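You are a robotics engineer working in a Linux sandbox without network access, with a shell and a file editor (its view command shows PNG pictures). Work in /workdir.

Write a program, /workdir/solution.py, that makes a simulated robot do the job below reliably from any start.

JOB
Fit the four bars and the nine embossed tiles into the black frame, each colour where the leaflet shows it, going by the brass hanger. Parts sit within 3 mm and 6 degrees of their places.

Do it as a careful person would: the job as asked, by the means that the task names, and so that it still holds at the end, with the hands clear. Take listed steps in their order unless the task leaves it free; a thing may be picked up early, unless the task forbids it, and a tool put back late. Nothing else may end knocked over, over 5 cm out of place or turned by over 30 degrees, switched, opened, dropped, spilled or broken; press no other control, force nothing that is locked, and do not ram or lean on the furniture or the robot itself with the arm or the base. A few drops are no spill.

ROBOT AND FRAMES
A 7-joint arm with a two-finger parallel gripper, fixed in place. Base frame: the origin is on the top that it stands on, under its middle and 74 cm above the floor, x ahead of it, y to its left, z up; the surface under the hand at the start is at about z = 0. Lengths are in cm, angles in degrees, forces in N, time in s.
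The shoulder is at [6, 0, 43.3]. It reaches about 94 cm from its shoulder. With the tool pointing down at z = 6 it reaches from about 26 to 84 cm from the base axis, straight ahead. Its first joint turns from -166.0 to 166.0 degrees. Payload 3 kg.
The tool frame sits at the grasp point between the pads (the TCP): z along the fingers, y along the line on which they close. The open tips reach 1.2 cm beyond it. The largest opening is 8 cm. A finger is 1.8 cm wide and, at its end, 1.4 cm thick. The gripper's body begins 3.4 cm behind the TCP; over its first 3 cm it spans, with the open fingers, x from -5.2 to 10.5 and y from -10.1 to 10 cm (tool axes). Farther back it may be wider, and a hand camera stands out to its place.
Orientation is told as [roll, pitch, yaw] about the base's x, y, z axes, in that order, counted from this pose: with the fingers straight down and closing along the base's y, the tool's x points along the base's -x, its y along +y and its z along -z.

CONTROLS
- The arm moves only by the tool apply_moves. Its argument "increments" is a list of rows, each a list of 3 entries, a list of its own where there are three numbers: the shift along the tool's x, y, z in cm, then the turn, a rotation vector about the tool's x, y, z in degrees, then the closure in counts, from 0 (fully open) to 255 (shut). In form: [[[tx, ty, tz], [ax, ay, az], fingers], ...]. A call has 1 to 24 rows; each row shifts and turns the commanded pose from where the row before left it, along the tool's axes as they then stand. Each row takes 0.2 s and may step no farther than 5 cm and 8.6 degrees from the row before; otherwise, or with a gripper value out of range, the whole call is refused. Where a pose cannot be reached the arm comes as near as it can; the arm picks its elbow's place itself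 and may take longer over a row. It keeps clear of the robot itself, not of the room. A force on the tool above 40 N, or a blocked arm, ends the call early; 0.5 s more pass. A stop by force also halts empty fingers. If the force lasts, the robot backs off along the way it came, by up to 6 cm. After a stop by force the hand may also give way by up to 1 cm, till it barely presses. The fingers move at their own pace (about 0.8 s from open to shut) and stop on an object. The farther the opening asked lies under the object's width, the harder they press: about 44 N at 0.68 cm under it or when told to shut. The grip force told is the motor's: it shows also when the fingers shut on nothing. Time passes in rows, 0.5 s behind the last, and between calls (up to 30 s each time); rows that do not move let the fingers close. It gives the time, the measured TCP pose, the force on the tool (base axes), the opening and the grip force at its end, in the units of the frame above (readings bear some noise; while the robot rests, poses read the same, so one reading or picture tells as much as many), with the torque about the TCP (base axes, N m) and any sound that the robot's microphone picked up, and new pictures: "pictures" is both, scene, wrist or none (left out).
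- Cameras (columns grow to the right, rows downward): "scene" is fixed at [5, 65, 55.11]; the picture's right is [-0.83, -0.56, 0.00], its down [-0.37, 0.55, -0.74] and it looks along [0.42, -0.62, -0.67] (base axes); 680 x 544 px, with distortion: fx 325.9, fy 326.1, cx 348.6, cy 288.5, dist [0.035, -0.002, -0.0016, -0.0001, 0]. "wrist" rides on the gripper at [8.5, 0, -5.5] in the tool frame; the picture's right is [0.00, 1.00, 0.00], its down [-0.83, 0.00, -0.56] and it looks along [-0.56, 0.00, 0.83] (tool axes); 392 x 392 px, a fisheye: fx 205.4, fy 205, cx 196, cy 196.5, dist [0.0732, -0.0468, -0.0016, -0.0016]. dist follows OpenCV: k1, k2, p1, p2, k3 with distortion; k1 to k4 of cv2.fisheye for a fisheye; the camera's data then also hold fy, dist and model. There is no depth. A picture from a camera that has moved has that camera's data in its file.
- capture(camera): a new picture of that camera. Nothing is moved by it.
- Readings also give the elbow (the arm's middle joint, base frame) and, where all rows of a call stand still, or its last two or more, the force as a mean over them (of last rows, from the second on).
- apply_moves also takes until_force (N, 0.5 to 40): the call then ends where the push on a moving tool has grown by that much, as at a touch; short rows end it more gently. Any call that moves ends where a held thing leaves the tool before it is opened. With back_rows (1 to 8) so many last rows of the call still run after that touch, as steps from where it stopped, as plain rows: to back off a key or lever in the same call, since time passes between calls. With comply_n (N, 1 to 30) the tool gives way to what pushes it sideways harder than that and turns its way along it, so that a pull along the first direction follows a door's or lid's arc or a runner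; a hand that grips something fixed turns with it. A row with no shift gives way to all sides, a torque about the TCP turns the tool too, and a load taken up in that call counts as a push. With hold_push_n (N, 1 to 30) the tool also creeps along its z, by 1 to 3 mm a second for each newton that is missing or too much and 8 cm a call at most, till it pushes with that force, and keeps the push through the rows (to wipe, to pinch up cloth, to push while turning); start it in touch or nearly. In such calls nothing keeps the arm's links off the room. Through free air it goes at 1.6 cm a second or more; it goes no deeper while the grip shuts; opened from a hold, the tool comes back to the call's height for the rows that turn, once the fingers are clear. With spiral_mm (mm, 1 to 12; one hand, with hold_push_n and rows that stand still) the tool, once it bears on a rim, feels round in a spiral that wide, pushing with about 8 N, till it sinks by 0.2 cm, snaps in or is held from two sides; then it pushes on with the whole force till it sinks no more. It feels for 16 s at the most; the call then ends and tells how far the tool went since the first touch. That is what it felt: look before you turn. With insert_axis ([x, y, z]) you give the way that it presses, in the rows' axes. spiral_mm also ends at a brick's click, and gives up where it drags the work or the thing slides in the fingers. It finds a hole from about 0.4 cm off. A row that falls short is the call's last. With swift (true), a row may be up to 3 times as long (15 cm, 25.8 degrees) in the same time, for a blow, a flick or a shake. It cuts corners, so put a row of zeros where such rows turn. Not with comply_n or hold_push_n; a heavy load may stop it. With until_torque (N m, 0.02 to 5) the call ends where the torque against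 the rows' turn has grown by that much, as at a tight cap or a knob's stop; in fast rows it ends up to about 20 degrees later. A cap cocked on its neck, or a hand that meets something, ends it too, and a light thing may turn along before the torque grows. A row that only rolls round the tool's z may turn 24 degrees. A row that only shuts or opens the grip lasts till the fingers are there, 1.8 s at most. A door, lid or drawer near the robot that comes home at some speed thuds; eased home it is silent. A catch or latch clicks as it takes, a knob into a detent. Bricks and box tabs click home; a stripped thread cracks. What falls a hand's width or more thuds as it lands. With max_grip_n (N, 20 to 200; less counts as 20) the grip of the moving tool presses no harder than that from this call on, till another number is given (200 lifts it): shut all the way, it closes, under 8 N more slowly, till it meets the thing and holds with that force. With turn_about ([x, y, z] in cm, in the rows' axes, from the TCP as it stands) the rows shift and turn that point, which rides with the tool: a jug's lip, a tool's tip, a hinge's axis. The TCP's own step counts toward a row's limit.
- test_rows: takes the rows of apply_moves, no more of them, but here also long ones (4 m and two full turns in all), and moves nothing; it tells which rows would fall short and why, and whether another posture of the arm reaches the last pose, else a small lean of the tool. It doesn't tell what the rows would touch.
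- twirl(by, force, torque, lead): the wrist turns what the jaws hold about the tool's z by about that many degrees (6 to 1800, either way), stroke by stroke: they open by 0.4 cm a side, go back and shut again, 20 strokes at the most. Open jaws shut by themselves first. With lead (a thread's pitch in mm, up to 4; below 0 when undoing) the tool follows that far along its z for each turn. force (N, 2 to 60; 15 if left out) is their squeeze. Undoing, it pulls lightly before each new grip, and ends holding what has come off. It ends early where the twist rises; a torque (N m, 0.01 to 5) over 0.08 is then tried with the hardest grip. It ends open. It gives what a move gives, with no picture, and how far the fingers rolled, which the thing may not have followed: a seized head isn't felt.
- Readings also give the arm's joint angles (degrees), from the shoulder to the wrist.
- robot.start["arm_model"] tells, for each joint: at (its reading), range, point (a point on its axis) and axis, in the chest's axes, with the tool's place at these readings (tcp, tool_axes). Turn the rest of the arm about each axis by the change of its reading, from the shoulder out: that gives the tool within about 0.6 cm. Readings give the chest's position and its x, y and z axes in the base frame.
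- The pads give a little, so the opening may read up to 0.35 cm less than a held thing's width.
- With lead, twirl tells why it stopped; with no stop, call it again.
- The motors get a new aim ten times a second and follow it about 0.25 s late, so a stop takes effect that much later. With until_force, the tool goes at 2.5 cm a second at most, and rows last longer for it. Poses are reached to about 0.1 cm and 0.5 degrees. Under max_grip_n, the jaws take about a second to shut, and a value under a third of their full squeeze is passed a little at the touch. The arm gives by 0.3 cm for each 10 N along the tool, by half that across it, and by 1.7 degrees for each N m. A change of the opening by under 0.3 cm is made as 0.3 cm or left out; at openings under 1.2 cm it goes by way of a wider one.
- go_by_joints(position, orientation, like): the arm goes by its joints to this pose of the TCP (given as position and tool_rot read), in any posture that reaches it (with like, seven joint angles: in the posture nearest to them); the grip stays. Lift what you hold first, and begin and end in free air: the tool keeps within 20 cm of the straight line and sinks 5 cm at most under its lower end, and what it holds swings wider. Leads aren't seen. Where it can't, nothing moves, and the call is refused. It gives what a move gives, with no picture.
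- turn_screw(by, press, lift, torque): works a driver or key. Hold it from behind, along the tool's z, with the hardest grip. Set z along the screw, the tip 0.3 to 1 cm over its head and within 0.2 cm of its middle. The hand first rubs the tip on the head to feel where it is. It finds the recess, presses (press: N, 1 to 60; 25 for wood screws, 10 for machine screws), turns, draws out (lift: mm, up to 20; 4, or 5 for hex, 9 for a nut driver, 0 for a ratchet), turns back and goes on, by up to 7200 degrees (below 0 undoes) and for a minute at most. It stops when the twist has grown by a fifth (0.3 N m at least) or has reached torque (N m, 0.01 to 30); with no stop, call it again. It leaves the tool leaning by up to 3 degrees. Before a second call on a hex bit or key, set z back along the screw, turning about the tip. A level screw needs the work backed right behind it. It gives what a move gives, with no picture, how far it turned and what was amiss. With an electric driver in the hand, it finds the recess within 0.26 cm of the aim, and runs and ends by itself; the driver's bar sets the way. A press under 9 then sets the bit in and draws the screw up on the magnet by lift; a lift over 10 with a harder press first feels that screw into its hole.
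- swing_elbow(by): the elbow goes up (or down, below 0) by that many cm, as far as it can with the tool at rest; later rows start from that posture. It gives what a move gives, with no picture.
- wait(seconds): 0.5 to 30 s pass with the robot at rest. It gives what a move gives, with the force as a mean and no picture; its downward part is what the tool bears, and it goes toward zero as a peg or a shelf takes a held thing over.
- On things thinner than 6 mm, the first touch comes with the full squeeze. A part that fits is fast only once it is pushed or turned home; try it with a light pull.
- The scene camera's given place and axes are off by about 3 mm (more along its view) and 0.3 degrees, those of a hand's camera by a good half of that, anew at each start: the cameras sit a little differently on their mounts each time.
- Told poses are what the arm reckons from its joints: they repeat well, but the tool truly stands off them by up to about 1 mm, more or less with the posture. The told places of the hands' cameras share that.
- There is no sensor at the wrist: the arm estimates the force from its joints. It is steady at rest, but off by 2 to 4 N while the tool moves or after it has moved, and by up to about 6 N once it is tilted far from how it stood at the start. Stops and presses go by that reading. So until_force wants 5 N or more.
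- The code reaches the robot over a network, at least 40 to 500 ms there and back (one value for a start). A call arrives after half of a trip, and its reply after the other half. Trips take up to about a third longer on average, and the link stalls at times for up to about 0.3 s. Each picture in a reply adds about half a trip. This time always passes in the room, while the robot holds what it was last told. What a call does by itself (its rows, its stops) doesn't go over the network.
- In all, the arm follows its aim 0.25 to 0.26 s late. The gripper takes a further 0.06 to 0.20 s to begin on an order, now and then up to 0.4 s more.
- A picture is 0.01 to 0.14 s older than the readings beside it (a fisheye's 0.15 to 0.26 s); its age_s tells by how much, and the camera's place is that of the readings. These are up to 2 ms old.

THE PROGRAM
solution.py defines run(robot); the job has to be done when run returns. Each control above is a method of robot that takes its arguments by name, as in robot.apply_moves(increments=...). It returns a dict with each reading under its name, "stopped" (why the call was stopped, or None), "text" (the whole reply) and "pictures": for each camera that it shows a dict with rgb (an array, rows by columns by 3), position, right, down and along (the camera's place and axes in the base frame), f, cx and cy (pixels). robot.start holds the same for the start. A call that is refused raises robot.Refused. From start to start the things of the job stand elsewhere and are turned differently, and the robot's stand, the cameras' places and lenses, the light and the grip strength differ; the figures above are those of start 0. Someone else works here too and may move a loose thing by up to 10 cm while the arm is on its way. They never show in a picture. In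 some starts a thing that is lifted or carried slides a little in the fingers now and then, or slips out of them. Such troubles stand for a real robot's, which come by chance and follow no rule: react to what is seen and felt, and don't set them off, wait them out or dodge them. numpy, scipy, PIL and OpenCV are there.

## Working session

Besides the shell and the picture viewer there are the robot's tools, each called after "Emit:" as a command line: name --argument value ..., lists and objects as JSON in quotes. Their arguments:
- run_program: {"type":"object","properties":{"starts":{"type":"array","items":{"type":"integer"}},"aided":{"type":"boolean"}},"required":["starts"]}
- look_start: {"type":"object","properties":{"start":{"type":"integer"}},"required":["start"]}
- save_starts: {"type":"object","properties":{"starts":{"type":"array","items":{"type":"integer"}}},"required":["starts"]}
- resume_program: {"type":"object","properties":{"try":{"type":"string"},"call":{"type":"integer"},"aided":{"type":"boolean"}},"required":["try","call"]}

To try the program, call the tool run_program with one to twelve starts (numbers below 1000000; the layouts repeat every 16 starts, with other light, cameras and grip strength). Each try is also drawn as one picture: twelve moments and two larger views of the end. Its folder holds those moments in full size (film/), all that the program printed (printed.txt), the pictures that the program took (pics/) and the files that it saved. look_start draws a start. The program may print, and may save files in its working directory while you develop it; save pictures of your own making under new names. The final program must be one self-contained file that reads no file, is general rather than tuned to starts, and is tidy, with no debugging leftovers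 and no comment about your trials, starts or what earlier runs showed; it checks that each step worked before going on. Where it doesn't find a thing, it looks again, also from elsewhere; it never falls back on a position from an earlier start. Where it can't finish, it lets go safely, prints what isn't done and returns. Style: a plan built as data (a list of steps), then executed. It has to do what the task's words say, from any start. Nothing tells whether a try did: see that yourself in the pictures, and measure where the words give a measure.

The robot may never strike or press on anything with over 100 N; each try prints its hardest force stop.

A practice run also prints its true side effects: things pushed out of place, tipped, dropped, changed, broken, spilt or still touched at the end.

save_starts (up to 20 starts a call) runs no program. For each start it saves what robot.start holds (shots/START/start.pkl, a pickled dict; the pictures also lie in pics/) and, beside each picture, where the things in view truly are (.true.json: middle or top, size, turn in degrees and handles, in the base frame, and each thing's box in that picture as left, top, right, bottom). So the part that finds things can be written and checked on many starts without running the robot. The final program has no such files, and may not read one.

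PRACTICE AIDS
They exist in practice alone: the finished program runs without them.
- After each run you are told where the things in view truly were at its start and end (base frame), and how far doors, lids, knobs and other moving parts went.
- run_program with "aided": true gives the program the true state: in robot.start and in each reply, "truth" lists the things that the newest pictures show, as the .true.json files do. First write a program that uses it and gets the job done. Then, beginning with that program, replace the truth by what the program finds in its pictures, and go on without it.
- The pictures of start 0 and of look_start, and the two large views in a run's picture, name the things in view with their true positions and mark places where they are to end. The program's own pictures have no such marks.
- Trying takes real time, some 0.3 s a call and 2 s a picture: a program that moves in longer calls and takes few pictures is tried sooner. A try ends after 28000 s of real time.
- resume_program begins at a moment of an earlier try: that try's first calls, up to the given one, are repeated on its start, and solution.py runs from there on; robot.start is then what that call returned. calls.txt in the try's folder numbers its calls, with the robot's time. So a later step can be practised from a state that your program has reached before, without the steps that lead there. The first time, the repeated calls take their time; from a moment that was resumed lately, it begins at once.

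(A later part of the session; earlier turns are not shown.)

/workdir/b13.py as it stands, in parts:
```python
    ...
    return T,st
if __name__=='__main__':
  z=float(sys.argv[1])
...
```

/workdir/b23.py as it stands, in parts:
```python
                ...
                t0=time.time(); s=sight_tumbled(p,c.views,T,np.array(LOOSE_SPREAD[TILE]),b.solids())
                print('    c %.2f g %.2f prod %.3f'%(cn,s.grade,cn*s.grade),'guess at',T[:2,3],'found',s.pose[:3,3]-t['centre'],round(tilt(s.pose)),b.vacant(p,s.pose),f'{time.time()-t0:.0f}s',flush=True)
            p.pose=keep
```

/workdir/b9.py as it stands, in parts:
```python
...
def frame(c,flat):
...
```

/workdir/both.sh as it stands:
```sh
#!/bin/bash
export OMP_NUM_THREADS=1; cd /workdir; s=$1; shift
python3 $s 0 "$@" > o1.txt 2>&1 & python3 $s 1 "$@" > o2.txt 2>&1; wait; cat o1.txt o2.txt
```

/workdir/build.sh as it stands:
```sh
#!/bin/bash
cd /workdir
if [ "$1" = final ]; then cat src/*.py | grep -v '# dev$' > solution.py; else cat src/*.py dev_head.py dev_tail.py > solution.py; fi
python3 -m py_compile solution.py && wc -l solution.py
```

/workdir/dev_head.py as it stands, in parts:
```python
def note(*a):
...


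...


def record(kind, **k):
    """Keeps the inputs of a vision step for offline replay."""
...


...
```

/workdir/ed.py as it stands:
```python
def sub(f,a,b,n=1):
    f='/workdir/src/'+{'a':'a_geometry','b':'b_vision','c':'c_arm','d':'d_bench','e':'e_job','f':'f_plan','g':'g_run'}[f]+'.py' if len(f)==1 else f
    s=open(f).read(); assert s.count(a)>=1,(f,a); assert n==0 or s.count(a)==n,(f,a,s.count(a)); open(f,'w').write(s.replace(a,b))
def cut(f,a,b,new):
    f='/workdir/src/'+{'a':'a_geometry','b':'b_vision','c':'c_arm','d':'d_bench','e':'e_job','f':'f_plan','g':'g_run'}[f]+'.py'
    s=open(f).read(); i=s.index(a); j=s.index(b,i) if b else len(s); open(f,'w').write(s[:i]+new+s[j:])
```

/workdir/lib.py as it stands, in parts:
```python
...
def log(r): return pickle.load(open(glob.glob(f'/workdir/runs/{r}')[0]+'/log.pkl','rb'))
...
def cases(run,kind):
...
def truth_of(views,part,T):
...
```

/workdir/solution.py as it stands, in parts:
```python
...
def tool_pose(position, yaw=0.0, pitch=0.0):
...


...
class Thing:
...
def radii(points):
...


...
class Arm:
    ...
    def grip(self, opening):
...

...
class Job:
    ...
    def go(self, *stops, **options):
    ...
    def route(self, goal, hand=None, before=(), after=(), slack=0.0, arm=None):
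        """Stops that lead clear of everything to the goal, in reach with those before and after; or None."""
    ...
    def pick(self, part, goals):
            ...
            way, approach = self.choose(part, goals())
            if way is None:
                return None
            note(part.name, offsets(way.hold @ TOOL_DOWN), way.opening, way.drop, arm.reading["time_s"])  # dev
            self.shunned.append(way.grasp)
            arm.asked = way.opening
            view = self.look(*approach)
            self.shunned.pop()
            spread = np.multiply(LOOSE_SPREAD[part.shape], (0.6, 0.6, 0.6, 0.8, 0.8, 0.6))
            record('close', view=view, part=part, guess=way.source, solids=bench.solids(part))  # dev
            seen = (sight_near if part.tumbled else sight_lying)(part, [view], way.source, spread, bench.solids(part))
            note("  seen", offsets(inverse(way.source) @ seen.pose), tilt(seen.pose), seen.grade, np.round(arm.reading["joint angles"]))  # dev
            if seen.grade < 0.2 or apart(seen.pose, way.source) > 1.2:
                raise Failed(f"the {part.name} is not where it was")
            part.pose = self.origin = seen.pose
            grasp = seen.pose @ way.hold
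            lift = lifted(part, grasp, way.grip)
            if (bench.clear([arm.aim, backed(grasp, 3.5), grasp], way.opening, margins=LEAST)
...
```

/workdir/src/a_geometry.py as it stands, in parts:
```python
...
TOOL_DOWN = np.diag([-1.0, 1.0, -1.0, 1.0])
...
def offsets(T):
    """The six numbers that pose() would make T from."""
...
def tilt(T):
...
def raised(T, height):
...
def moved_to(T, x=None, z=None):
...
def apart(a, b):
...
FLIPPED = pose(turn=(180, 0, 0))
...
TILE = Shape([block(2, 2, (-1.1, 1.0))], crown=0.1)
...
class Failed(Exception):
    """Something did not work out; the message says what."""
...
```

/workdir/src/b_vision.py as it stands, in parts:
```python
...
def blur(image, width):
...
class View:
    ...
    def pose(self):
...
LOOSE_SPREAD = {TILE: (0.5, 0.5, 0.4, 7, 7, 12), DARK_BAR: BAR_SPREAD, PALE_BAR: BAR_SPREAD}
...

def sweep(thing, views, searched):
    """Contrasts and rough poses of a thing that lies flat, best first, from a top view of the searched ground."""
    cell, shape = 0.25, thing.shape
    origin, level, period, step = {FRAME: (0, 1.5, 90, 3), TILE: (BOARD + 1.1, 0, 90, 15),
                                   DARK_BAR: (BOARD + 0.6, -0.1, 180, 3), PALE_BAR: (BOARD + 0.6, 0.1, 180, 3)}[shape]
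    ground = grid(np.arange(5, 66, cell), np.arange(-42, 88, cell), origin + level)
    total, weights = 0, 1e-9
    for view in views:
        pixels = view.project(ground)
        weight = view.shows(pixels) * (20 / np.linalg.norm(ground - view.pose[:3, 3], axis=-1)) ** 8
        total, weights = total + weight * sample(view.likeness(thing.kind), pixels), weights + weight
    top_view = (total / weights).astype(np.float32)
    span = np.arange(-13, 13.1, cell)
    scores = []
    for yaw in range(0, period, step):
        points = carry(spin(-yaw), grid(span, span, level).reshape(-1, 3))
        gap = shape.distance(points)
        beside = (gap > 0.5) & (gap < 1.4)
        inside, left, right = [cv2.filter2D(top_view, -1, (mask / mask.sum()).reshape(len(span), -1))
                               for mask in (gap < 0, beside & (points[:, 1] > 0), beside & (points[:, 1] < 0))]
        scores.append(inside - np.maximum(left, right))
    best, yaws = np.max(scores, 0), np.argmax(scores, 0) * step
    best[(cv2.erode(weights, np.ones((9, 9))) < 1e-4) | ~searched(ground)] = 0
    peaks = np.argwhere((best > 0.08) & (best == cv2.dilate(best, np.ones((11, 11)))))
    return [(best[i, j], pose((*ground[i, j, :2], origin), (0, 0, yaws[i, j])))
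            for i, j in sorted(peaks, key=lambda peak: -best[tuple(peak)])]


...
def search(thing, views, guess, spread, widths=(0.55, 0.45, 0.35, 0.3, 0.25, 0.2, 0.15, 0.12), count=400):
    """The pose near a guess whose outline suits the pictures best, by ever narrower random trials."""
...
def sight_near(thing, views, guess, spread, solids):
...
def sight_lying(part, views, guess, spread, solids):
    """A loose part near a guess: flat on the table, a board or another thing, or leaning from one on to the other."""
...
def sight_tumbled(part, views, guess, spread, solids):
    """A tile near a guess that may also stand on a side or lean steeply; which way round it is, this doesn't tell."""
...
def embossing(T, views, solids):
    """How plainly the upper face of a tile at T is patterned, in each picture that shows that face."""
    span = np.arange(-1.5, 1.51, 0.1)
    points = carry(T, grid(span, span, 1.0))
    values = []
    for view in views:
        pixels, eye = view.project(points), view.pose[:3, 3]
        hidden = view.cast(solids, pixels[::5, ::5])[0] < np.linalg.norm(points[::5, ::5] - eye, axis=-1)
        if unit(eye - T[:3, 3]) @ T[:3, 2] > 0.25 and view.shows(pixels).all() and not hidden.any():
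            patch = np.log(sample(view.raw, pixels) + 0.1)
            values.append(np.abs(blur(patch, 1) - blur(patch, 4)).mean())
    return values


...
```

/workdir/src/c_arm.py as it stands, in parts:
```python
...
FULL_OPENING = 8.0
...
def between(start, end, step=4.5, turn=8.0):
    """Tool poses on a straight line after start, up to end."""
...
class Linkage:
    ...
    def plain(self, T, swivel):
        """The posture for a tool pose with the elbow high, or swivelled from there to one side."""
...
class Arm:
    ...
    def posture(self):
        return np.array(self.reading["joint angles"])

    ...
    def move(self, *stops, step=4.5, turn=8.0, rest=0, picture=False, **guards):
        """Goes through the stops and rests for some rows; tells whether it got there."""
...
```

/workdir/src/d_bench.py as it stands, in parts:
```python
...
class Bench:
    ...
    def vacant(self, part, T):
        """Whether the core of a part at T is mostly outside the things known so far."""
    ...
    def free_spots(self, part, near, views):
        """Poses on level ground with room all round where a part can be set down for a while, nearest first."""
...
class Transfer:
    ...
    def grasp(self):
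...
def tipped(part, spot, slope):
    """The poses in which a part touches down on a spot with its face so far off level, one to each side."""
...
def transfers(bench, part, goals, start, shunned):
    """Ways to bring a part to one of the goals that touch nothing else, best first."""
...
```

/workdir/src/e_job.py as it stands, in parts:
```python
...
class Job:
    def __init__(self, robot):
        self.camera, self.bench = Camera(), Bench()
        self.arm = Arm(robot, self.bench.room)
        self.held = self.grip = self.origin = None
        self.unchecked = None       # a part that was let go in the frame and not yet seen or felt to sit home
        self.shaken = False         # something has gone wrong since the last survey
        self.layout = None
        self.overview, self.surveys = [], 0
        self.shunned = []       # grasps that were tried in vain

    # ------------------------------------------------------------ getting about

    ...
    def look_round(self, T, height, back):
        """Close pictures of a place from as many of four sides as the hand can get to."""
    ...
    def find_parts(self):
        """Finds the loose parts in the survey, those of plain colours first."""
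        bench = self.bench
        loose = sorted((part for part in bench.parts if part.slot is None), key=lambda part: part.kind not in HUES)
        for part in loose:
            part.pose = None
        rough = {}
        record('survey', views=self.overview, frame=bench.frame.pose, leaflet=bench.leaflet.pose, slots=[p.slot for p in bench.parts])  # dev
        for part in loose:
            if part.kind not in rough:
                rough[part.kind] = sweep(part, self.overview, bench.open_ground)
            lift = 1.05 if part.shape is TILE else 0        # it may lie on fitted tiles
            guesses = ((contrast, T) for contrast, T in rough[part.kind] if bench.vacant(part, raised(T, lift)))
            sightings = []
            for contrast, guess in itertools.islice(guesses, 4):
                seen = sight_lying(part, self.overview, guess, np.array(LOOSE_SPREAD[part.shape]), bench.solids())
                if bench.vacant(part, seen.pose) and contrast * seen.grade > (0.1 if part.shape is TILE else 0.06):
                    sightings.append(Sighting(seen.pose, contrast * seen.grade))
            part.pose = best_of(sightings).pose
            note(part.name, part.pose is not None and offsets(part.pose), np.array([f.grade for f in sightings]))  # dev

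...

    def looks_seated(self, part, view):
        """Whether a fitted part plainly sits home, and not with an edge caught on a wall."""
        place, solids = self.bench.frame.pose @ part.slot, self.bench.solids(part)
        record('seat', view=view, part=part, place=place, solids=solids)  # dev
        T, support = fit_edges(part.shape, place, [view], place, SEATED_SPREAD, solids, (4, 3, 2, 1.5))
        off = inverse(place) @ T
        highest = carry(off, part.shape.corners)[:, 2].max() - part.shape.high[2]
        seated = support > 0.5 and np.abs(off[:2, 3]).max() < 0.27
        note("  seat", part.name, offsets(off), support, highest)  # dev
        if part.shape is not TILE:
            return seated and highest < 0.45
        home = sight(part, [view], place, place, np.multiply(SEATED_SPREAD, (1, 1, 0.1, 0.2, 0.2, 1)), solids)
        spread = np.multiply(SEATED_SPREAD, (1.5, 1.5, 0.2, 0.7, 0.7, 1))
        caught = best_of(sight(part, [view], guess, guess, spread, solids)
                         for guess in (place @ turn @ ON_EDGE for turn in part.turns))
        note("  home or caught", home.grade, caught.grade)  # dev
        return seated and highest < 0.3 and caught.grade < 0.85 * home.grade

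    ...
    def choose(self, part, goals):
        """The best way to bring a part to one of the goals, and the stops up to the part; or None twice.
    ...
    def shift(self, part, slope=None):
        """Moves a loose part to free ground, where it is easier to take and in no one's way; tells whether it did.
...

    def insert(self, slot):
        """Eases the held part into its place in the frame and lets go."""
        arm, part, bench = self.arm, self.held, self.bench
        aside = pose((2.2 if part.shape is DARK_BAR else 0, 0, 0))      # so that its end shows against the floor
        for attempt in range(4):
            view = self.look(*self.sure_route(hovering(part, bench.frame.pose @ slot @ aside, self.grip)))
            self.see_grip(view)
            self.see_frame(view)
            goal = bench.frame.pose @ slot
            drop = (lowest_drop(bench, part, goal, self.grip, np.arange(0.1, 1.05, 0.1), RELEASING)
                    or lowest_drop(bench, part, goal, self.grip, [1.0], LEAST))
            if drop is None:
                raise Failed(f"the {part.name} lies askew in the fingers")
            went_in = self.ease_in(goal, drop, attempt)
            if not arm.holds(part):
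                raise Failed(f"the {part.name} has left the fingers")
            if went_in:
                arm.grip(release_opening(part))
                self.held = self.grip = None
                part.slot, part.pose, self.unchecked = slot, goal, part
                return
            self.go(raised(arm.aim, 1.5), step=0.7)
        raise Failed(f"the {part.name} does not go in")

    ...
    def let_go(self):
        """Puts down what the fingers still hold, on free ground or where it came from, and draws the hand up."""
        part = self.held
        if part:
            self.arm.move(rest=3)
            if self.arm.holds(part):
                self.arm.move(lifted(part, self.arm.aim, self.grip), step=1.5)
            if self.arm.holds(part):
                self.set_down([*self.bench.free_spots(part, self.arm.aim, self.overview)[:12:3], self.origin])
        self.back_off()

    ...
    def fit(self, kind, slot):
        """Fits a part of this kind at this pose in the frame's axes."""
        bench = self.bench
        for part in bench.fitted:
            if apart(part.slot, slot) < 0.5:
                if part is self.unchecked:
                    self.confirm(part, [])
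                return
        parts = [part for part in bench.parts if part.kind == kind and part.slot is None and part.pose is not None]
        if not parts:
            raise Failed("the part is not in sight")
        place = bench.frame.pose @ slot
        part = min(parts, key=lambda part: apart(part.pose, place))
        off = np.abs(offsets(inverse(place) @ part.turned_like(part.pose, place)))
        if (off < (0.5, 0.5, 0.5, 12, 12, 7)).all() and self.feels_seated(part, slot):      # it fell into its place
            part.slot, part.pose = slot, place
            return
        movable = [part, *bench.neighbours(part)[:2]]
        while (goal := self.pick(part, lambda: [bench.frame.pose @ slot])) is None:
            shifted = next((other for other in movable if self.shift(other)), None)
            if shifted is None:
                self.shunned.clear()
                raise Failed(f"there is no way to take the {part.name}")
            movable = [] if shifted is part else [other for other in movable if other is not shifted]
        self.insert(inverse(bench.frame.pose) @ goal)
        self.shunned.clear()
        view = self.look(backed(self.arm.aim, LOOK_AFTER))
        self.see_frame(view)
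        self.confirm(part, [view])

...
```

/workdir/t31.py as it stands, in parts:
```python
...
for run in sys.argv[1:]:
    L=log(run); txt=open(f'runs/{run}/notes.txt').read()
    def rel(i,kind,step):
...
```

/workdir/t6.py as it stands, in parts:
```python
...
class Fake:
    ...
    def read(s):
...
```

```bash
cd /workdir && cp -r src src_v22 && cat > /tmp/e1.py <<'E'
from ed import *
sub('e','''        self.shunned = []       # grasps that were tried in vain
''','''        self.shunned = []       # grasps that were tried in vain
        self.dropped = {}       # for each tile that may have tumbled: the places that it was carried over
''')
sub('e','''            if part.kind not in rough:
                rough[part.kind] = sweep(part, self.overview, bench.open_ground)
            lift = 1.05 if part.shape is TILE else 0        # it may lie on fitted tiles
            guesses = ((contrast, T) for contrast, T in rough[part.kind] if bench.vacant(part, raised(T, lift)))
            sightings = []
            for contrast, guess in itertools.islice(guesses, 4):
                seen = sight_lying(part, self.overview, guess, np.array(LOOSE_SPREAD[part.shape]), bench.solids())
''','''            if part.kind not in rough:
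                rough[part.kind] = sweep(part, self.overview, bench.open_ground, self.dropped.get(part, ()))
            lift = 1.05 if part.shape is TILE else 0        # it may lie on fitted tiles
            guesses = ((contrast, T) for contrast, T in rough[part.kind] if bench.vacant(part, raised(T, lift)))
            sightings, sighter = [], sight_tumbled if part in self.dropped else sight_lying
            for contrast, guess in itertools.islice(guesses, 4):
                seen = sighter(part, self.overview, guess, np.array(LOOSE_SPREAD[part.shape]), bench.solids())
''')
sub('b','''def sweep(thing, views, searched):
    """Contrasts and rough poses of a thing that lies flat, best first, from a top view of the searched ground."""
''','''def sweep(thing, views, searched, likely=()):
    """Contrasts and rough poses of a thing that lies flat, best first, from a top view of the searched ground.

    Near the likely places, a contrast counts twice."""
''')
sub('b','''    peaks = np.argwhere((best > 0.08)''','''    best *= 1 + np.any([np.linalg.norm((ground - T[:3, 3])[..., :2], axis=-1) < 10 for T in likely], 0)
    peaks = np.argwhere((best > 0.08)''')
sub('e','''    def looks_seated(self, part, view):''','''    def examine(self, part):
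        """Looks at a tile from all round, to tell how it lies and which of its two faces is the embossed one."""
        self.arm.asked = FULL_OPENING
        views, solids = self.look_round(moved_to(part.pose, x=max(part.pose[0, 3], 31)), 9, 2), self.bench.solids(part)
        if views:
            record('round', views=views, part=part, guess=part.pose, solids=solids, tag='')  # dev
            seen = sight_tumbled(part, views, part.pose, np.array(LOOSE_SPREAD[TILE]), solids)
            if seen.grade < 0.15:
                raise Failed(f"the {part.name} is not where it was")
            part.pose = max(seen.pose, seen.pose @ FLIPPED, key=lambda T: embossing(T, views, solids))
            note("examined", part.name, len(views), offsets(part.pose), tilt(part.pose), seen.grade, [round(1000 * embossing(T, views, solids)) for T in (seen.pose, seen.pose @ FLIPPED)])  # dev

    def looks_seated(self, part, view):''')
sub('b','''    """How plainly the upper face of a tile at T is patterned, in each picture that shows that face."""''',
'''    """How plainly the upper face of a tile at T is patterned; if it shows in no picture, between plain and patterned."""''')
sub('b','''            values.append(np.abs(blur(patch, 1) - blur(patch, 4)).mean())
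    return values
''','''            values.append(np.abs(blur(patch, 1) - blur(patch, 4)).mean())
    return max(values, default=0.024)
''')
sub('e','''    def insert(self, slot):''','''    def turn_up(self, part):
        """Lays a tile that has tumbled face up again: it is let go so far tipped that it rolls on to the next face."""
        for _ in range(5):
            self.examine(part)
            if not part.tumbled:
                del self.dropped[part]
                return
            slope = 40 if tilt(part.pose) < 135 else 112
            if not (self.shift(part, slope) or self.shift(part, tilt(part.pose))):
                break
        raise Failed(f"the {part.name} can't be turned face up")

    def insert(self, slot):''')
sub('e','''        if part:
            self.arm.move(rest=3)
''','''        if part:
            if part.shape is TILE:
                self.dropped[part] = between(moved_to(self.origin), self.arm.aim)
            self.arm.move(rest=3)
''')
sub('e','between(moved_to(self.origin), self.arm.aim)','between(pose(self.origin[:3, 3]), pose(self.arm.aim[:3, 3]))')
sub('e','''        part = min(parts, key=lambda part: apart(part.pose, place))
''','''        part = min(parts, key=lambda part: apart(part.pose, place))
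        if part in self.dropped:
            self.turn_up(part)
''')
E
python3 /tmp/e1.py && cat > b24.py <<'E'
from lib import *
runs=sorted(r.split('/')[-1] for r in glob.glob('runs/02[01]_start*'))
for k,run in enumerate(runs):
    if k%2!=int(sys.argv[1]): continue
    for c in cases(run,'close'):
        t=truth_of([c.view],c.part,c.guess)
        if t is None or t['tilt']<50: continue
        sol=[tuple(s) for s in c.solids]
        out=[]
        for f in (0.1,0.25,0.6):
            s=sight_near(c.part,[c.view],c.guess,np.array(LOOSE_SPREAD[TILE])*f,sol)
            out+=[s.pose[:3,3]-t['centre'],round(s.grade,2)]
        print(run[4:],c.part.kind,t['tilt'],*out,flush=True)
E
./both.sh b24.py
```

```text
start11 silver 90 [-0.01 -0.05 -0.03] 0.3 [-0.05 -0.05 -0.02] 0.34 [-0.16 -0.02 -0.1 ] 0.33
start11 blue 90 [ 0.07  0.04 -0.02] 0.83 [ 0.08  0.09 -0.06] 0.84 [ 0.08  0.11 -0.07] 0.84
start11 red 90 [ 0.69 -1.8   1.3 ] 0.03 [ 0.69 -1.81  1.29] 0.03 [ 0.77 -1.1   1.36] 0.18
start2 silver 90 [-0.04  0.02 -0.02] 0.34 [-0.03  0.05 -0.2 ] 0.53 [ 0.06  0.26 -0.48] 0.71
start2 orange 90 [ 0.05 -0.03 -0.01] 0.24 [ 0.26  0.06 -0.25] 0.62 [ 0.29  0.18 -0.42] 0.68
start7 orange 90 [-0.   -0.06 -0.03] 0.82 [ 0.02 -0.07 -0.06] 0.84 [ 0.04 -0.07 -0.08] 0.84
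start7 yellow 90 [-0.04 -0.03 -0.06] 0.72 [-0.03 -0.03 -0.09] 0.72 [-0.02 -0.03 -0.1 ] 0.77
start13 silver 90 [0.02 0.07 0.05] 0.34 [0.02 0.15 0.03] 0.39 [ 0.02  0.18 -0.01] 0.4
start13 orange 90 [0.04 0.07 0.03] 0.81 [ 0.04  0.13 -0.  ] 0.81 [ 0.04  0.15 -0.02] 0.82
start4 silver 90 [-0.01 -0.09 -0.06] 0.5 [-0.08 -0.09 -0.07] 0.5 [-0.14 -0.09 -0.07] 0.42
start4 blue 90 [ 0.01  0.03 -0.02] 0.38 [ 0.03 -0.04 -0.11] 0.62 [-0.04 -0.04 -0.32] 0.7
start4 orange 90 [ 0.09  0.01 -0.02] 0.82 [ 0.1   0.02 -0.03] 0.83 [ 0.1   0.02 -0.03] 0.83
```

```bash
cd /workdir && cat > /tmp/e2.py <<'E'
from ed import *
sub('e','between(pose(self.origin[:3, 3]), pose(self.arm.aim[:3, 3]))','np.linspace(self.origin[:2, 3], self.arm.aim[:2, 3], 9)')
sub('b','np.linalg.norm((ground - T[:3, 3])[..., :2], axis=-1) < 10 for T in likely]','np.linalg.norm(ground[..., :2] - place, axis=-1) < 10 for place in likely]')
sub('e','''            spread = np.multiply(LOOSE_SPREAD[part.shape], (0.6, 0.6, 0.6, 0.8, 0.8, 0.6))
''','''            spread = np.multiply(LOOSE_SPREAD[part.shape], 0.15 if part.tumbled else (0.6, 0.6, 0.6, 0.8, 0.8, 0.6))
''')
E
python3 /tmp/e2.py && cat > dev_toss.py <<'E'


# dev: tiles are tossed before they are fitted
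_insert, _fit, _done, _rng = Job.insert, Job.fit, set(), np.random.default_rng()
def _toss_insert(self, slot):
    part = self.held
    if part.shape is TILE and part.kind not in _done and (part.kind == 'silver' or _rng.random() < 0.6):
        _done.add(part.kind)
        for _ in range(40):
            T = self.bench.frame.pose
            at = T[:2, 3] + _rng.normal(0, 5, 2) if _rng.random() < 0.5 else (_rng.uniform(28, 40), _rng.uniform(-10, 55))
            stops = self.route(tool_pose((*at, _rng.uniform(7, 10)), _rng.uniform(-60, 150), _rng.choice([-44, 44]) ))
            if stops and tilt(stops[-1] @ self.grip) > 42 + 10 * (_ < 15):
                self.go(*stops); note('DROP', part.name, offsets(stops[-1] @ self.grip)); self.arm.grip(part.width + 1.5); self.arm.grip(0)
                raise Failed('dropped on purpose')
    return _insert(self, slot)
def _flip_fit(self, kind, slot):
    part = next(p for p in self.bench.parts if p.kind == kind)
    if part.shape is TILE and kind not in _done and part.slot is None and _rng.random() < 0.25:
        _done.add(kind); keep = Thing.tumbled
        try:
            if radii(part.pose[:3, 3]) < 22 or tilt(part.pose) > 3: self.shift(part)
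            Thing.tumbled = property(lambda self: True)
            ok = self.shift(part, 68)
        finally:
            Thing.tumbled = keep
        if ok:
            self.examine(part); self.shift(part, 140); note('FLIPPED', kind)
        self.dropped[part] = [part.pose[:2, 3]]
        raise Failed('flipped on purpose')
    return _fit(self, kind, slot)
Job.insert, Job.fit = _toss_insert, _flip_fit
E
./build.sh && cat dev_toss.py >> solution.py && python3 -m py_compile solution.py; cat nn.sh ev.sh
```

```text
1793 solution.py
#!/bin/bash
awk -v a=$2 -v b=$3 '$1>=a && $1<=b' /workdir/runs/$1/notes.txt | grep -v -E '^ +[0-9]+     (red|orange|yellow|green|teal|blue|purple|pink|silver) tile \[.*\] \[' | grep -v -E 'leaflet \[|frame in survey' | sed 's/apply_moves stopped in row \([0-9]*\): the force on the tool changed.*/touch \1/; s/  */ /g' | cut -c1-${4:-130}
#!/bin/bash
for r in "$@"; do echo == $r; grep -E 'DROP|MISPLACE|Trouble|press|CRASH|hardest|force stop' runs/$r/notes.txt | sed -E 's/  */ /g; s/Trouble at .fit the [a-z ]*.: /! /; s/ 0\. 0\. 0\. / /; s/ 0\. 0\. 0\. 0\. //; s/the //g; s/ is not seen in fingers/ gone/; s/pressed and wiped [a-z]* tile/wipe/; s/ \[[^]]*\]$/&/; s/does not sit in its place/out/; s/force on tool changed.*/touch/; s/ tile//' | uniq -f1 | cut -c1-70 | head -${N:-80} | tr '\n' ';'; echo; done
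```

Emit:
run_program --starts '[3,8]' --aided true

```text
start 3: the program ran to its end; ended at 2633 s after 1080 calls; force stops 0; side effects: none; picture: runs/022_start3/film.png
truly, at the start (base frame, cm): tile frame middle [29.1, 26.2, 0.9], turned -90.0 degrees; dark bar middle [17.3, 46.2, 1.4], turned -89.0 degrees; dark bar middle [29.3, 50.8, 1.4], turned 77.0 degrees; pale bar middle [25.3, 51.7, 1.4], turned -98.0 degrees; pale bar middle [41.4, 54.1, 1.4], turned -57.0 degrees; purple embossed tile middle [31.2, -2.1, 1.9], turned -134.0 degrees; orange embossed tile middle [39.4, -9.7, 1.9], turned 90.0 degrees; teal embossed tile middle [20.7, -0.6, 1.9], turned -87.0 degrees; green embossed tile middle [23.5, -14.9, 1.8], turned 76.0 degrees; silver embossed tile middle [37.4, 10.3, 1.9], turned -34.0 degrees; pink embossed tile middle [20.4, 7.0, 1.9], turned -87.0 degrees; red embossed tile middle [38.9, 1.6, 1.9], turned 118.0 degrees; blue embossed tile middle [28.3, 9.6, 1.9], turned 140.0 degrees; yellow embossed tile middle [31.8, -12.8, 1.9], turned 143.0 degrees; tile panel leaflet middle [55.2, 21.8, 13.3], turned -89.0 degrees; inked tile board middle [29.4, -1.2, 0.4], turned -87.0 degrees
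truly, at the end (base frame, cm): tile frame middle [29.3, 26.1, 0.9], turned -90.0 degrees; dark bar middle [31.3, 26.0, 1.2], turned -90.0 degrees; dark bar middle [26.0, 26.1, 1.2], turned 90.0 degrees; pale bar middle [28.7, 28.8, 1.2], turned 180.0 degrees; pale bar middle [28.6, 23.3, 1.2], turned 0.0 degrees; purple embossed tile middle [23.2, 31.4, 1.7], turned -91.0 degrees; orange embossed tile middle [23.2, 26.0, 1.7], turned 89.0 degrees; teal embossed tile middle [23.3, 20.7, 1.7], turned -90.0 degrees; green embossed tile middle [28.6, 31.5, 1.7], turned -92.0 degrees; silver embossed tile middle [30.6, 26.3, 3.0], turned -138.0 degrees; pink embossed tile middle [28.6, 20.6, 1.7], turned -90.0 degrees; red embossed tile middle [34.0, 31.3, 1.7], turned 180.0 degrees; blue embossed tile middle [34.1, 26.0, 1.7], turned 180.0 degrees; yellow embossed tile middle [34.0, 20.7, 1.7], turned -90.0 degrees; tile panel leaflet middle [55.2, 21.8, 13.3], turned -89.0 degrees; frame bar board middle [28.9, 52.3, 0.4], turned -98.0 degrees
009       press purple tile -0.01
1010     staging silver tile None
1010 Trouble at 'fit the silver tile': there is no way to take the silver tile
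1019     staging silver tile None
1019 Trouble at 'fit the silver tile': there is no way to take the silver tile
1028     staging silver tile None
1028 Trouble at 'fit the silver tile': there is no way to take the silver tile
1037     staging silver tile None
1037 Trouble at 'fit the silver tile': there is no way to take the silver tile
1050     staging silver tile None
1050 Trouble at 'fit the silver tile': there is no way to take the silver tile
1060     staging silver tile None
1060 Trouble at 'fit the silver tile': there is no way to take the silver tile
1077       press purple tile -0.0
1080     unfolded 0 0 [38. 32. 19.  0. -0. 90.] [ 44.  12.   0. 147.   0.  21. -46.]
1080 Not done: fit the silver tile
1080 Not in the frame: silver tile

start 8: the program ran to its end; ended at 3284 s after 1177 calls; force stops 0; side effects: none; picture: runs/022_start8/film.png
truly, at the start (base frame, cm): tile frame middle [33.0, 35.3, 0.9], turned -89.0 degrees; dark bar middle [13.4, 55.9, 1.1], turned 54.0 degrees; dark bar middle [30.5, 62.4, 1.4], turned -93.0 degrees; pale bar middle [25.5, 62.7, 1.4], turned -93.0 degrees; pale bar middle [35.9, 54.6, 1.4], turned 97.0 degrees; purple embossed tile middle [28.4, 7.0, 1.9], turned -89.0 degrees; orange embossed tile middle [43.0, -6.0, 1.8], turned -109.0 degrees; teal embossed tile middle [20.8, 6.9, 1.9], turned -89.0 degrees; green embossed tile middle [20.9, -0.7, 1.9], turned -89.0 degrees; silver embossed tile middle [36.4, 13.3, 1.9], turned -175.0 degrees; pink embossed tile middle [20.7, 14.5, 1.9], turned -89.0 degrees; red embossed tile middle [37.8, 7.0, 1.9], turned 146.0 degrees; blue embossed tile middle [33.6, 20.2, 1.6], turned 90.0 degrees; yellow embossed tile middle [34.9, -4.9, 1.9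], turned -50.0 degrees; tile panel leaflet middle [58.1, 36.3, 13.3], turned -90.0 degrees; inked tile board middle [29.4, 6.0, 0.4], turned -89.0 degrees
truly, at the end (base frame, cm): tile frame middle [32.6, 35.4, 0.9], turned -88.0 degrees; dark bar middle [29.2, 35.3, 1.2], turned 91.0 degrees; dark bar middle [34.6, 35.4, 1.2], turned -88.0 degrees; pale bar middle [32.0, 32.7, 1.2], turned -178.0 degrees; pale bar middle [31.9, 38.0, 1.2], turned 2.0 degrees; purple embossed tile middle [26.4, 40.6, 1.7], turned -89.0 degrees; orange embossed tile middle [41.4, 24.1, 2.0], turned 26.0 degrees; teal embossed tile middle [26.6, 29.8, 1.7], turned -88.0 degrees; green embossed tile middle [31.7, 40.7, 1.7], turned 91.0 degrees; silver embossed tile middle [19.7, 9.5, 1.9], turned -29.0 degrees; pink embossed tile middle [32.0, 29.9, 1.7], turned -88.0 degrees; red embossed tile middle [37.1, 40.8, 1.7], turned -178.0 degrees; blue embossed tile middle [37.3, 35.6, 1.7], turned 92.0 degrees; yellow embossed tile middle [37.6, 30.3, 1.7], turned 2.0 degrees; tile panel leaflet middle [58.1, 36.3, 13.3], turned -90.0 degrees; frame bar board middle [29.1, 63.5, 0.4], turned -93.0 degrees
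 tile 40
1085     staging orange tile 89.7
1085 Trouble at 'fit the orange tile': the orange tile can't be turned face up
1103     staging orange tile 40
1103     staging orange tile 89.67
1103 Trouble at 'fit the orange tile': the orange tile can't be turned face up
1122     staging orange tile 40
1122     staging orange tile 89.77
1122 Trouble at 'fit the orange tile': the orange tile can't be turned face up
1141     staging orange tile 40
1141     staging orange tile 89.85
1141 Trouble at 'fit the orange tile': the orange tile can't be turned face up
1159     staging orange tile 40
1159     staging orange tile 89.86
1159 Trouble at 'fit the orange tile': the orange tile can't be turned face up
1177     unfolded 0 0 [ 38.  37.  19.   0.  -0. 144.] [ 47.  16.   2. 140.  -1.  24. -94.]
1177 Not done: fit the silver tile, fit the orange tile
1177 Not in the frame: orange tile, silver tile
```

```bash
cd /workdir && for r in 022_start3 022_start8; do echo == $r; grep -E 'DROP|FLIPPED|Trouble|examined|staging|CRASH' runs/$r/notes.txt | sed -E 's/  */ /g; s/Trouble at .fit the [a-z ]*.: /! /; s/ tile//' | uniq -f1 | cut -c1-120 | head -64; done
```

```text
== 022_start3
 107 staging red 68
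 134 examined red 4 [ 27.57 54.62 1.96 -0. 0.21 -90.34] 0.19 0.66 [91, 24]
 134 staging red 140
 134 FLIPPED red
 134 ! flipped on purpose
 154 examined red 4 [27.58 54.63 1.92 -0. 0. -0.38] 0.0 0.77 [90, 24]
 194 DROP yellow [ 32.54 18.16 8.3 55.3 -16.89 136.86]
 198 ! dropped on purpose
 218 examined yellow 4 [ 27.06 25.79 3. 162.87 74.21 -0.91] 178.82 0.7 [10, 24]
 218 staging yellow 112
 244 examined yellow 4 [31.26 58.66 2.79 0.9 89.95 -0.14] 89.95 0.59 [7, 59]
 244 staging yellow 40
 270 examined yellow 4 [ 29.22 50.57 1.92 -0. 0. 179.54] 0.0 0.78 [83, 24]
 292 staging blue 68
 317 examined blue 4 [ 31.93 47.35 2.77 -69.27 68.29 69.86] 89.27 0.64 [29, 8]
 317 staging blue 140
 333 FLIPPED blue
 333 ! flipped on purpose
 352 examined blue 4 [ 38.01 52.84 1.93 180. -0.58 -0. ] 180.0 0.82 [7, 24]
 352 staging blue 112
 377 examined blue 4 [29.2 42.57 2.78 -0.1 89.84 0.27] 89.84 0.65 [58, 7]
 377 staging blue 40
 402 examined blue 4 [ 33.3 52.56 1.92 0. -0. -179.74] 0.0 0.7 [79, 24]
 441 DROP green [ 23.86 30.62 7.72 73.28 -29.16 119.59]
 445 ! dropped on purpose
 465 examined green 4 [ 31.87 37.51 1.67 -166.5 2.04 -2.79] 166.4 0.68 [23, 24]
 465 staging green 112
 491 examined green 4 [ 34.08 45.81 2.78 -69.04 68.66 69.5 ] 89.42 0.61 [43, 13]
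 491 staging green 40
 516 examined green 4 [36.09 51.92 1.92 -0. 0. 90.27] 0.0 0.69 [78, 24]
 579 DROP silver [ 31.4 24.47 6.22 21.79 40.26 -53.93]
 583 ! dropped on purpose
 601 examined silver 4 [ 31.2 26.73 3.2 -11.09 -37.5 26.98] 38.73 0.48 [76, 24]
 601 staging silver None
 601 ! there is no way to take the silver
 612 staging silver None
 616 ! there is no way to take the silver
 626 staging silver None
 626 ! there is no way to take the silver
 635 staging silver None
 635 ! there is no way to take the silver
 644 staging silver None
 648 ! there is no way to take the silver
 680 staging teal None
 695 staging teal 68
 718 examined teal 4 [ 33.39 44.56 2.79 -127.71 0.57 126.6 ] 90.5 0.61 [10, 75]
 718 staging teal 140
 735 FLIPPED teal
 735 ! flipped on purpose
 754 examined teal 4 [ 34.71 56.54 1.92 180. 0.58 -0. ] 180.0 0.81 [12, 24]
 754 staging teal 112
 780 examined teal 4 [31.07 42.62 2.77 0.25 89.96 -0.3 ] 89.96 0.67 [8, 67]
 780 staging teal 40
 805 examined teal 4 [ 37.2 46.68 1.91 0. -0. -179.99] 0.0 0.7 [92, 24]
 828 staging orange 68
 854 examined orange 3 [ 32.13 -0.73 2.78 -69.82 69.09 69.01] 90.27 0.64 [11, 48]
 854 staging orange 140
 869 FLIPPED orange
 869 ! flipped on purpose
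 890 examined orange 4 [ 34.08 -7.02 1.93 -180. 0.18 0. ] 180.0 0.67 [20, 24]
 890 staging orange 112
 917 examined orange 4 [ 36.03 1.27 2.79 68.71 69.07 -69.35] 89.51 0.64 [44, 7]
 917 staging orange 40
 929 ! stopped in row 1: the held thing left the tool; the commanded pose is now the measured one
== 022_start8
 107 staging red 68
 130 examined red 4 [ 37.11 68.01 2.77 -127.8 0.24 126.58] 90.55 0.64 [10, 62]
 130 staging red 140
 145 FLIPPED red
 145 ! flipped on purpose
 164 examined red 4 [ 29.71 69.94 1.93 180. -0.92 -0. ] 180.0 0.79 [11, 24]
 164 staging red 112
 189 examined red 4 [27.07 57.88 2.81 0.07 89.97 -0.34] 89.97 0.6 [48, 7]
 189 staging red 40
 214 examined red 4 [ 31.28 65.89 1.92 -0. 0. 179.9 ] 0.0 0.77 [77, 24]
 236 staging yellow 68
 263 examined yellow 4 [ 31.39 68.05 2.82 -127.22 0.35 126.94] 90.13 0.52 [62, 12]
 263 staging yellow 140
 279 FLIPPED yellow
 279 ! flipped on purpose
 300 examined yellow 4 [ 28.63 55.94 1.92 -180. -0.25 -0. ] 180.0 0.61 [11, 24]
 300 staging yellow 112
 326 examined yellow 4 [35.14 65.8 2.79 -9.54 89.06 9.43] 89.44 0.53 [51, 9]
 326 staging yellow 40
 351 examined yellow 4 [ 37.23 58.07 1.92 0. 0. 179.95] 0.0 0.62 [71, 24]
 410 DROP green [ 27.47 5.49 7.19 -10.37 69.46 14.81]
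 414 ! dropped on purpose
 431 examined green 1 [ 26.4 3.06 2.82 36.67 28.15 -101.94] 40.03 0.6 [44, 24]
 431 staging green None
 431 staging purple None
 447 staging green None
 447 staging teal None
 463 staging green None
 463 ! there is no way to take the green
 536 DROP silver [ 27.28 5.25 7.84 11.07 43.05 -27.4 ]
 540 ! dropped on purpose
 559 examined silver 3 [ 19.55 9.48 1.91 -154.97 -91.57 -0. ] 180.0 0.49 [6, 24]
 559 staging silver 112
 559 staging silver 180.0
 559 ! the silver can't be turned face up
 578 examined silver 3 [ 19.54 9.48 1.91 -154.98 -91.55 -0. ] 180.0 0.56 [6, 24]
 578 staging silver 112
 578 staging silver 180.0
 578 ! the silver can't be turned face up
 596 examined silver 3 [ 19.55 9.46 1.91 -154.93 -91.63 -0. ] 180.0 0.52 [6, 24]
 596 staging silver 112
 596 staging silver 180.0
 596 ! the silver can't be turned face up
 619 examined silver 4 [ 19.5 9.48 1.91 -155.04 -91.44 -0. ] 180.0 0.5 [14, 24]
 619 staging silver 112
 619 staging silver 180.0
 619 ! the silver can't be turned face up
 638 examined silver 3 [ 19.54 9.49 1.91 -155.16 -91.24 -0. ] 180.0 0.54 [5, 24]
 638 staging silver 112
 638 staging silver 180.0
 638 ! the silver can't be turned face up
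 670 staging teal 68
 693 examined teal 4 [28.78 62.03 2.8 0.15 89.51 -0.2 ] 89.51 0.61 [54, 6]
 693 staging teal 140
 709 FLIPPED teal
 709 ! flipped on purpose
 729 examined teal 4 [ 29.92 70.07 1.91 179.89 6.18 0. ] 180.0 0.7 [12, 24]
 729 staging teal 112
 759 examined teal 4 [ 28.95 62.02 2.81 -126.12 0.65 127.8 ] 89.24 0.63 [65, 11]
 759 staging teal 40
 784 examined teal 4 [ 30.86 69.97 1.92 0. 0. 179.7 ] 0.0 0.67 [79, 24]
 830 DROP orange [ 36.57 29.16 8.21 -46.49 25.68 115.06]
 834 ! dropped on purpose
 854 examined orange 4 [ 41.33 24.04 2.01 62.55 73.08 -62.53] 89.83 0.6 [34, 11]
```

View /workdir/runs/022_start8/film.png

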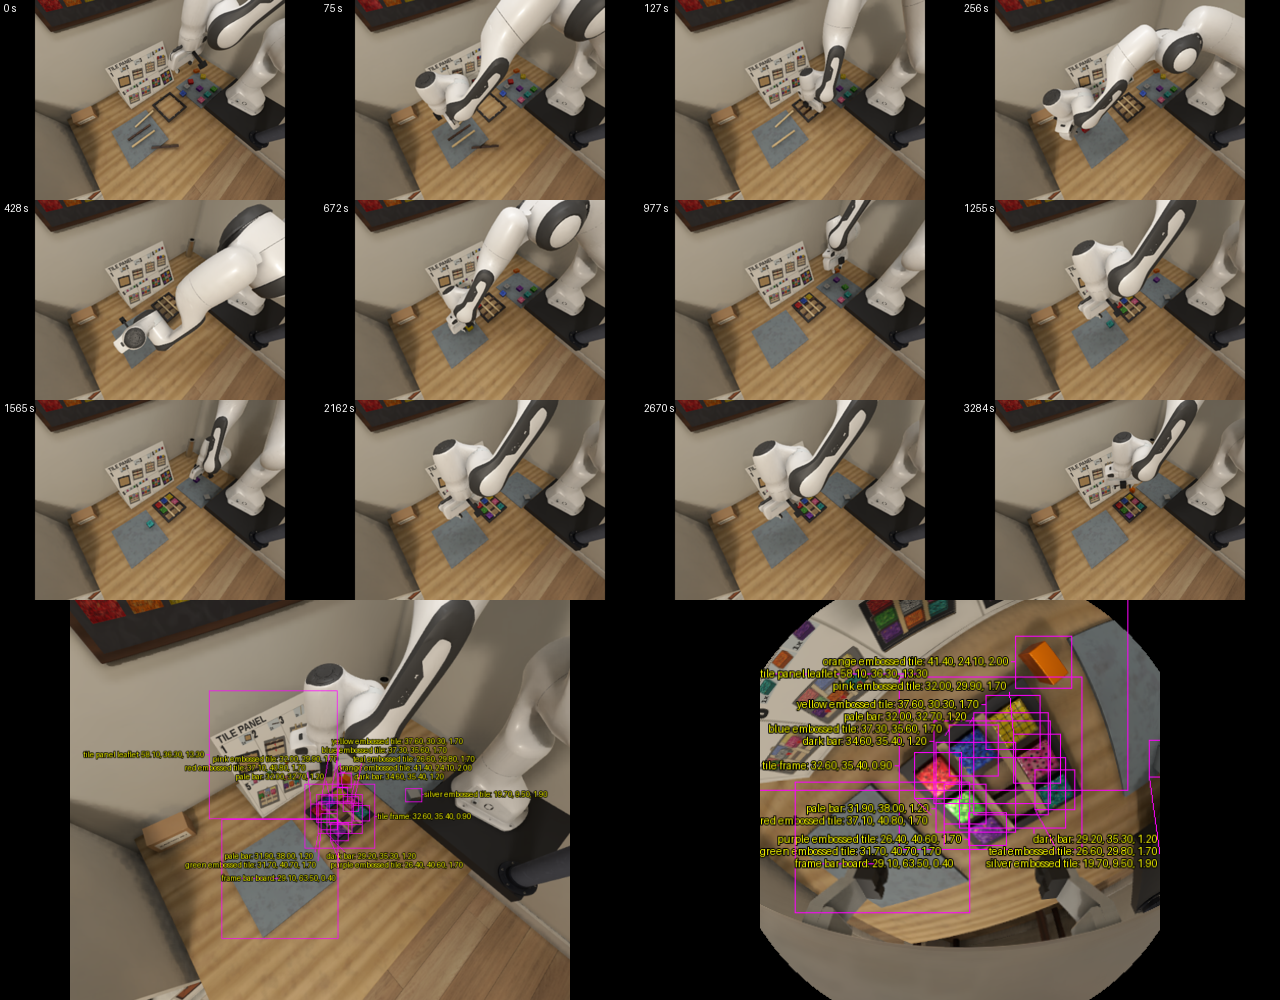

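```bash
cd /workdir && cat > t40.py <<'E'
from lib import *
import types
def job_at(run, c):
    L=log(run); rob=types.SimpleNamespace(start=L[0][2], Refused=KeyError)
    job=Job(rob); b=job.bench
    s=[x for x in cases(run,'survey') if x.views[0].call<c.views[0].call][-1]
    b.frame.pose=s.frame; b.leaflet.pose=s.leaflet; job.overview=s.views
    txt=open(f'runs/{run}/notes.txt').read(); b.ends=tuple(float(x) for x in re.findall(r'-?\d+\.\d+',re.search(r'ends (.*)',txt)[1].replace('float64','')))
    part=next(p for p in b.parts if p.kind==c.part.kind)
    others=[p for p in b.parts if p is not part]
    for p,(sh,T) in zip(others,c.solids[1:]): p.pose=T; p.shape=sh
    s=sight_tumbled(part,c.views,c.guess,np.array(LOOSE_SPREAD[TILE]),b.solids(part))
    part.pose=max(s.pose,s.pose@FLIPPED,key=lambda T: embossing(T,c.views,b.solids(part)))
    job.arm.reading=L[c.views[-1].call][2]; job.arm.aim=job.arm.tool; job.arm.reaches=job.arm.at_ease
    def stance(T,sw):
        job.arm.aim=T; job.arm.reading=dict(job.arm.reading,**{'joint angles':job.arm.linkage.plain(T,sw)}); return True
    job.take_stance=stance
    return job,part
if __name__=='__main__':
  for run,call in (('022_start8',431),('022_start8',559),('022_start8',854),('022_start3',601)):
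    c=next(c for c in cases(run,'round') if c.views[-1].call==call)
    job,part=job_at(run,c); b=job.bench
    print(run,call,part.kind,offsets(part.pose),tilt(part.pose))
    spots=b.free_spots(part,part.pose,job.overview)
    for name,goals in (('flat',spots[:9:4]),('40',[T for s in spots[:30:4] for T in tipped(part,s,40)]),('112',[T for s in spots[:30:4] for T in tipped(part,s,112)]),('same',[T for s in spots[:30:4] for T in tipped(part,s,tilt(part.pose))])):
        t0=time.time(); n=len(list(itertools.islice(transfers(b,part,goals,job.arm.aim,[]),240)))
        way,_=job.choose(part,goals); print('   ',name,len(spots),n,way and offsets(way.grasp@TOOL_DOWN),f'{time.time()-t0:.0f}s')
    if tilt(part.pose)>170:
        part.pose=part.pose@FLIPPED; goals=spots[:9:4]
        n=len(list(itertools.islice(transfers(b,part,goals,job.arm.aim,[]),240)));way,_=job.choose(part,goals); print('    as face up',n,way and offsets(way.hold@TOOL_DOWN))
E
OMP_NUM_THREADS=1 python3 t40.py; ./nn.sh 022_start8 463 500; ./nn.sh 022_start3 917 975 | grep -v '##' | head -20
```

```text
022_start8 431 green [  26.4     3.06    2.82   36.67   28.15 -101.94] 40.02770622785987
    flat 86 0 None 4s
    40 86 0 None 15s
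    112 86 0 None 2s
    same 86 0 None 15s
022_start8 559 silver [  19.55    9.48    1.91 -154.97  -91.57   -0.  ] 179.99979353324113
    flat 81 0 None 0s
    40 81 0 None 0s
    112 81 0 None 1s
    same 81 0 None 4s
    as face up 0 None
022_start8 854 orange [ 41.33  24.04   2.01  62.55  73.08 -62.53] 89.82947157615044
    flat 139 0 None 0s
    40 139 0 None 1s
    112 139 0 None 1s
    same 139 0 None 1s
022_start3 601 silver [ 31.2   26.73   3.2  -11.09 -37.5   26.98] 38.726529678472446
    flat 89 0 None 4s
    40 89 0 None 16s
    112 89 0 None 2s
    same 89 0 None 18s
 463 staging green tile None
 463 Trouble at 'fit the green tile': there is no way to take the green tile
 472 unfolded 0 0 [38. 6. 19. 0. 0. 20.] [ 11. -2. -1. 169. 0. 14. -9.]
 476 green tile [ 0.39 0. 1.24 0. 19. 0. ] 5.4 0.5 1023.4
 477 seen [ 0.09 -0.06 -0. 0. 0. -1.15] 0.0 0.6 [ -1. 20. 7. 168. 17. 11. 0.]
 485 grip [ 0.01 -0. -0. 0.23 -0.29 -0.14] [0.63 0.54 0.48]
 485 frame [-0.02 0.02 -0.08 -0.01 -0.06 -0.02] 0.8
 493 in (-1, -1) 0.5 0.0 [-0.4 0.1 3.2]
 496 frame [-0.1 -0.16 -0.04 0.14 -0.09 0.12] 0.92
 496 seat green tile [-0.12 -0.08 -0.2 -0.32 0.32 0.43] 0.8 -0.18
 496 home or caught 0.52 0.31
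 498 pink tile [ 0.53 0. 1.3 0. 26. 0. ] 5.4 0.5 1074.9
 499 seen [-0.05 -0.03 0. 0. 0. 0.06] 0.0 0.78 [ 15. 22. 18. 165. 23. 17. 8.]
 917 examined orange tile 4 [ 36.03 1.27 2.79 68.71 69.07 -69.35] 89.51 0.64 [44, 7]
 917 staging orange tile 40
 919 orange tile [ 1.07 0. 0.54 0. 63.51 0. ] 5.4 0.05 2164.4
 921 seen [ 0.03 -0.01 -0.06 0.1 0.73 0.15] 88.78 0.76 [ -72. 36. 40. 163. -22. 4. -103.]
 929 Trouble at 'fit the orange tile': stopped in row 1: the held thing left the tool; the commanded pose is now the measured one
 937 unfolded 0 0 [38. 6. 19. -0. 0. 20.] [ 8. -2. 2. 169. 0. 14. -9.]
 950 examined orange tile 4 [ 35.79 -0.71 2.8 73.09 66.14 -73.67] 89.52 0.63 [8, 46]
 950 staging orange tile 40
 952 orange tile [ 1.07 0. 0.54 0. 63.52 0. ] 5.4 0.05 2256.9
 954 seen [ 0.01 -0.02 -0.01 -0.03 1.07 -0.1 ] 88.45 0.78 [ -76. 36. 39. 164. -24. 2. -100.]
 962 set down [ 36. -7.5 6.13 31.3 -31.3 85.99]
 967 unfolded 0 0 [38. -5. 19. 0. 0. 90.] [ -3. -2. -7. 169. -1. 13. -99.]
```

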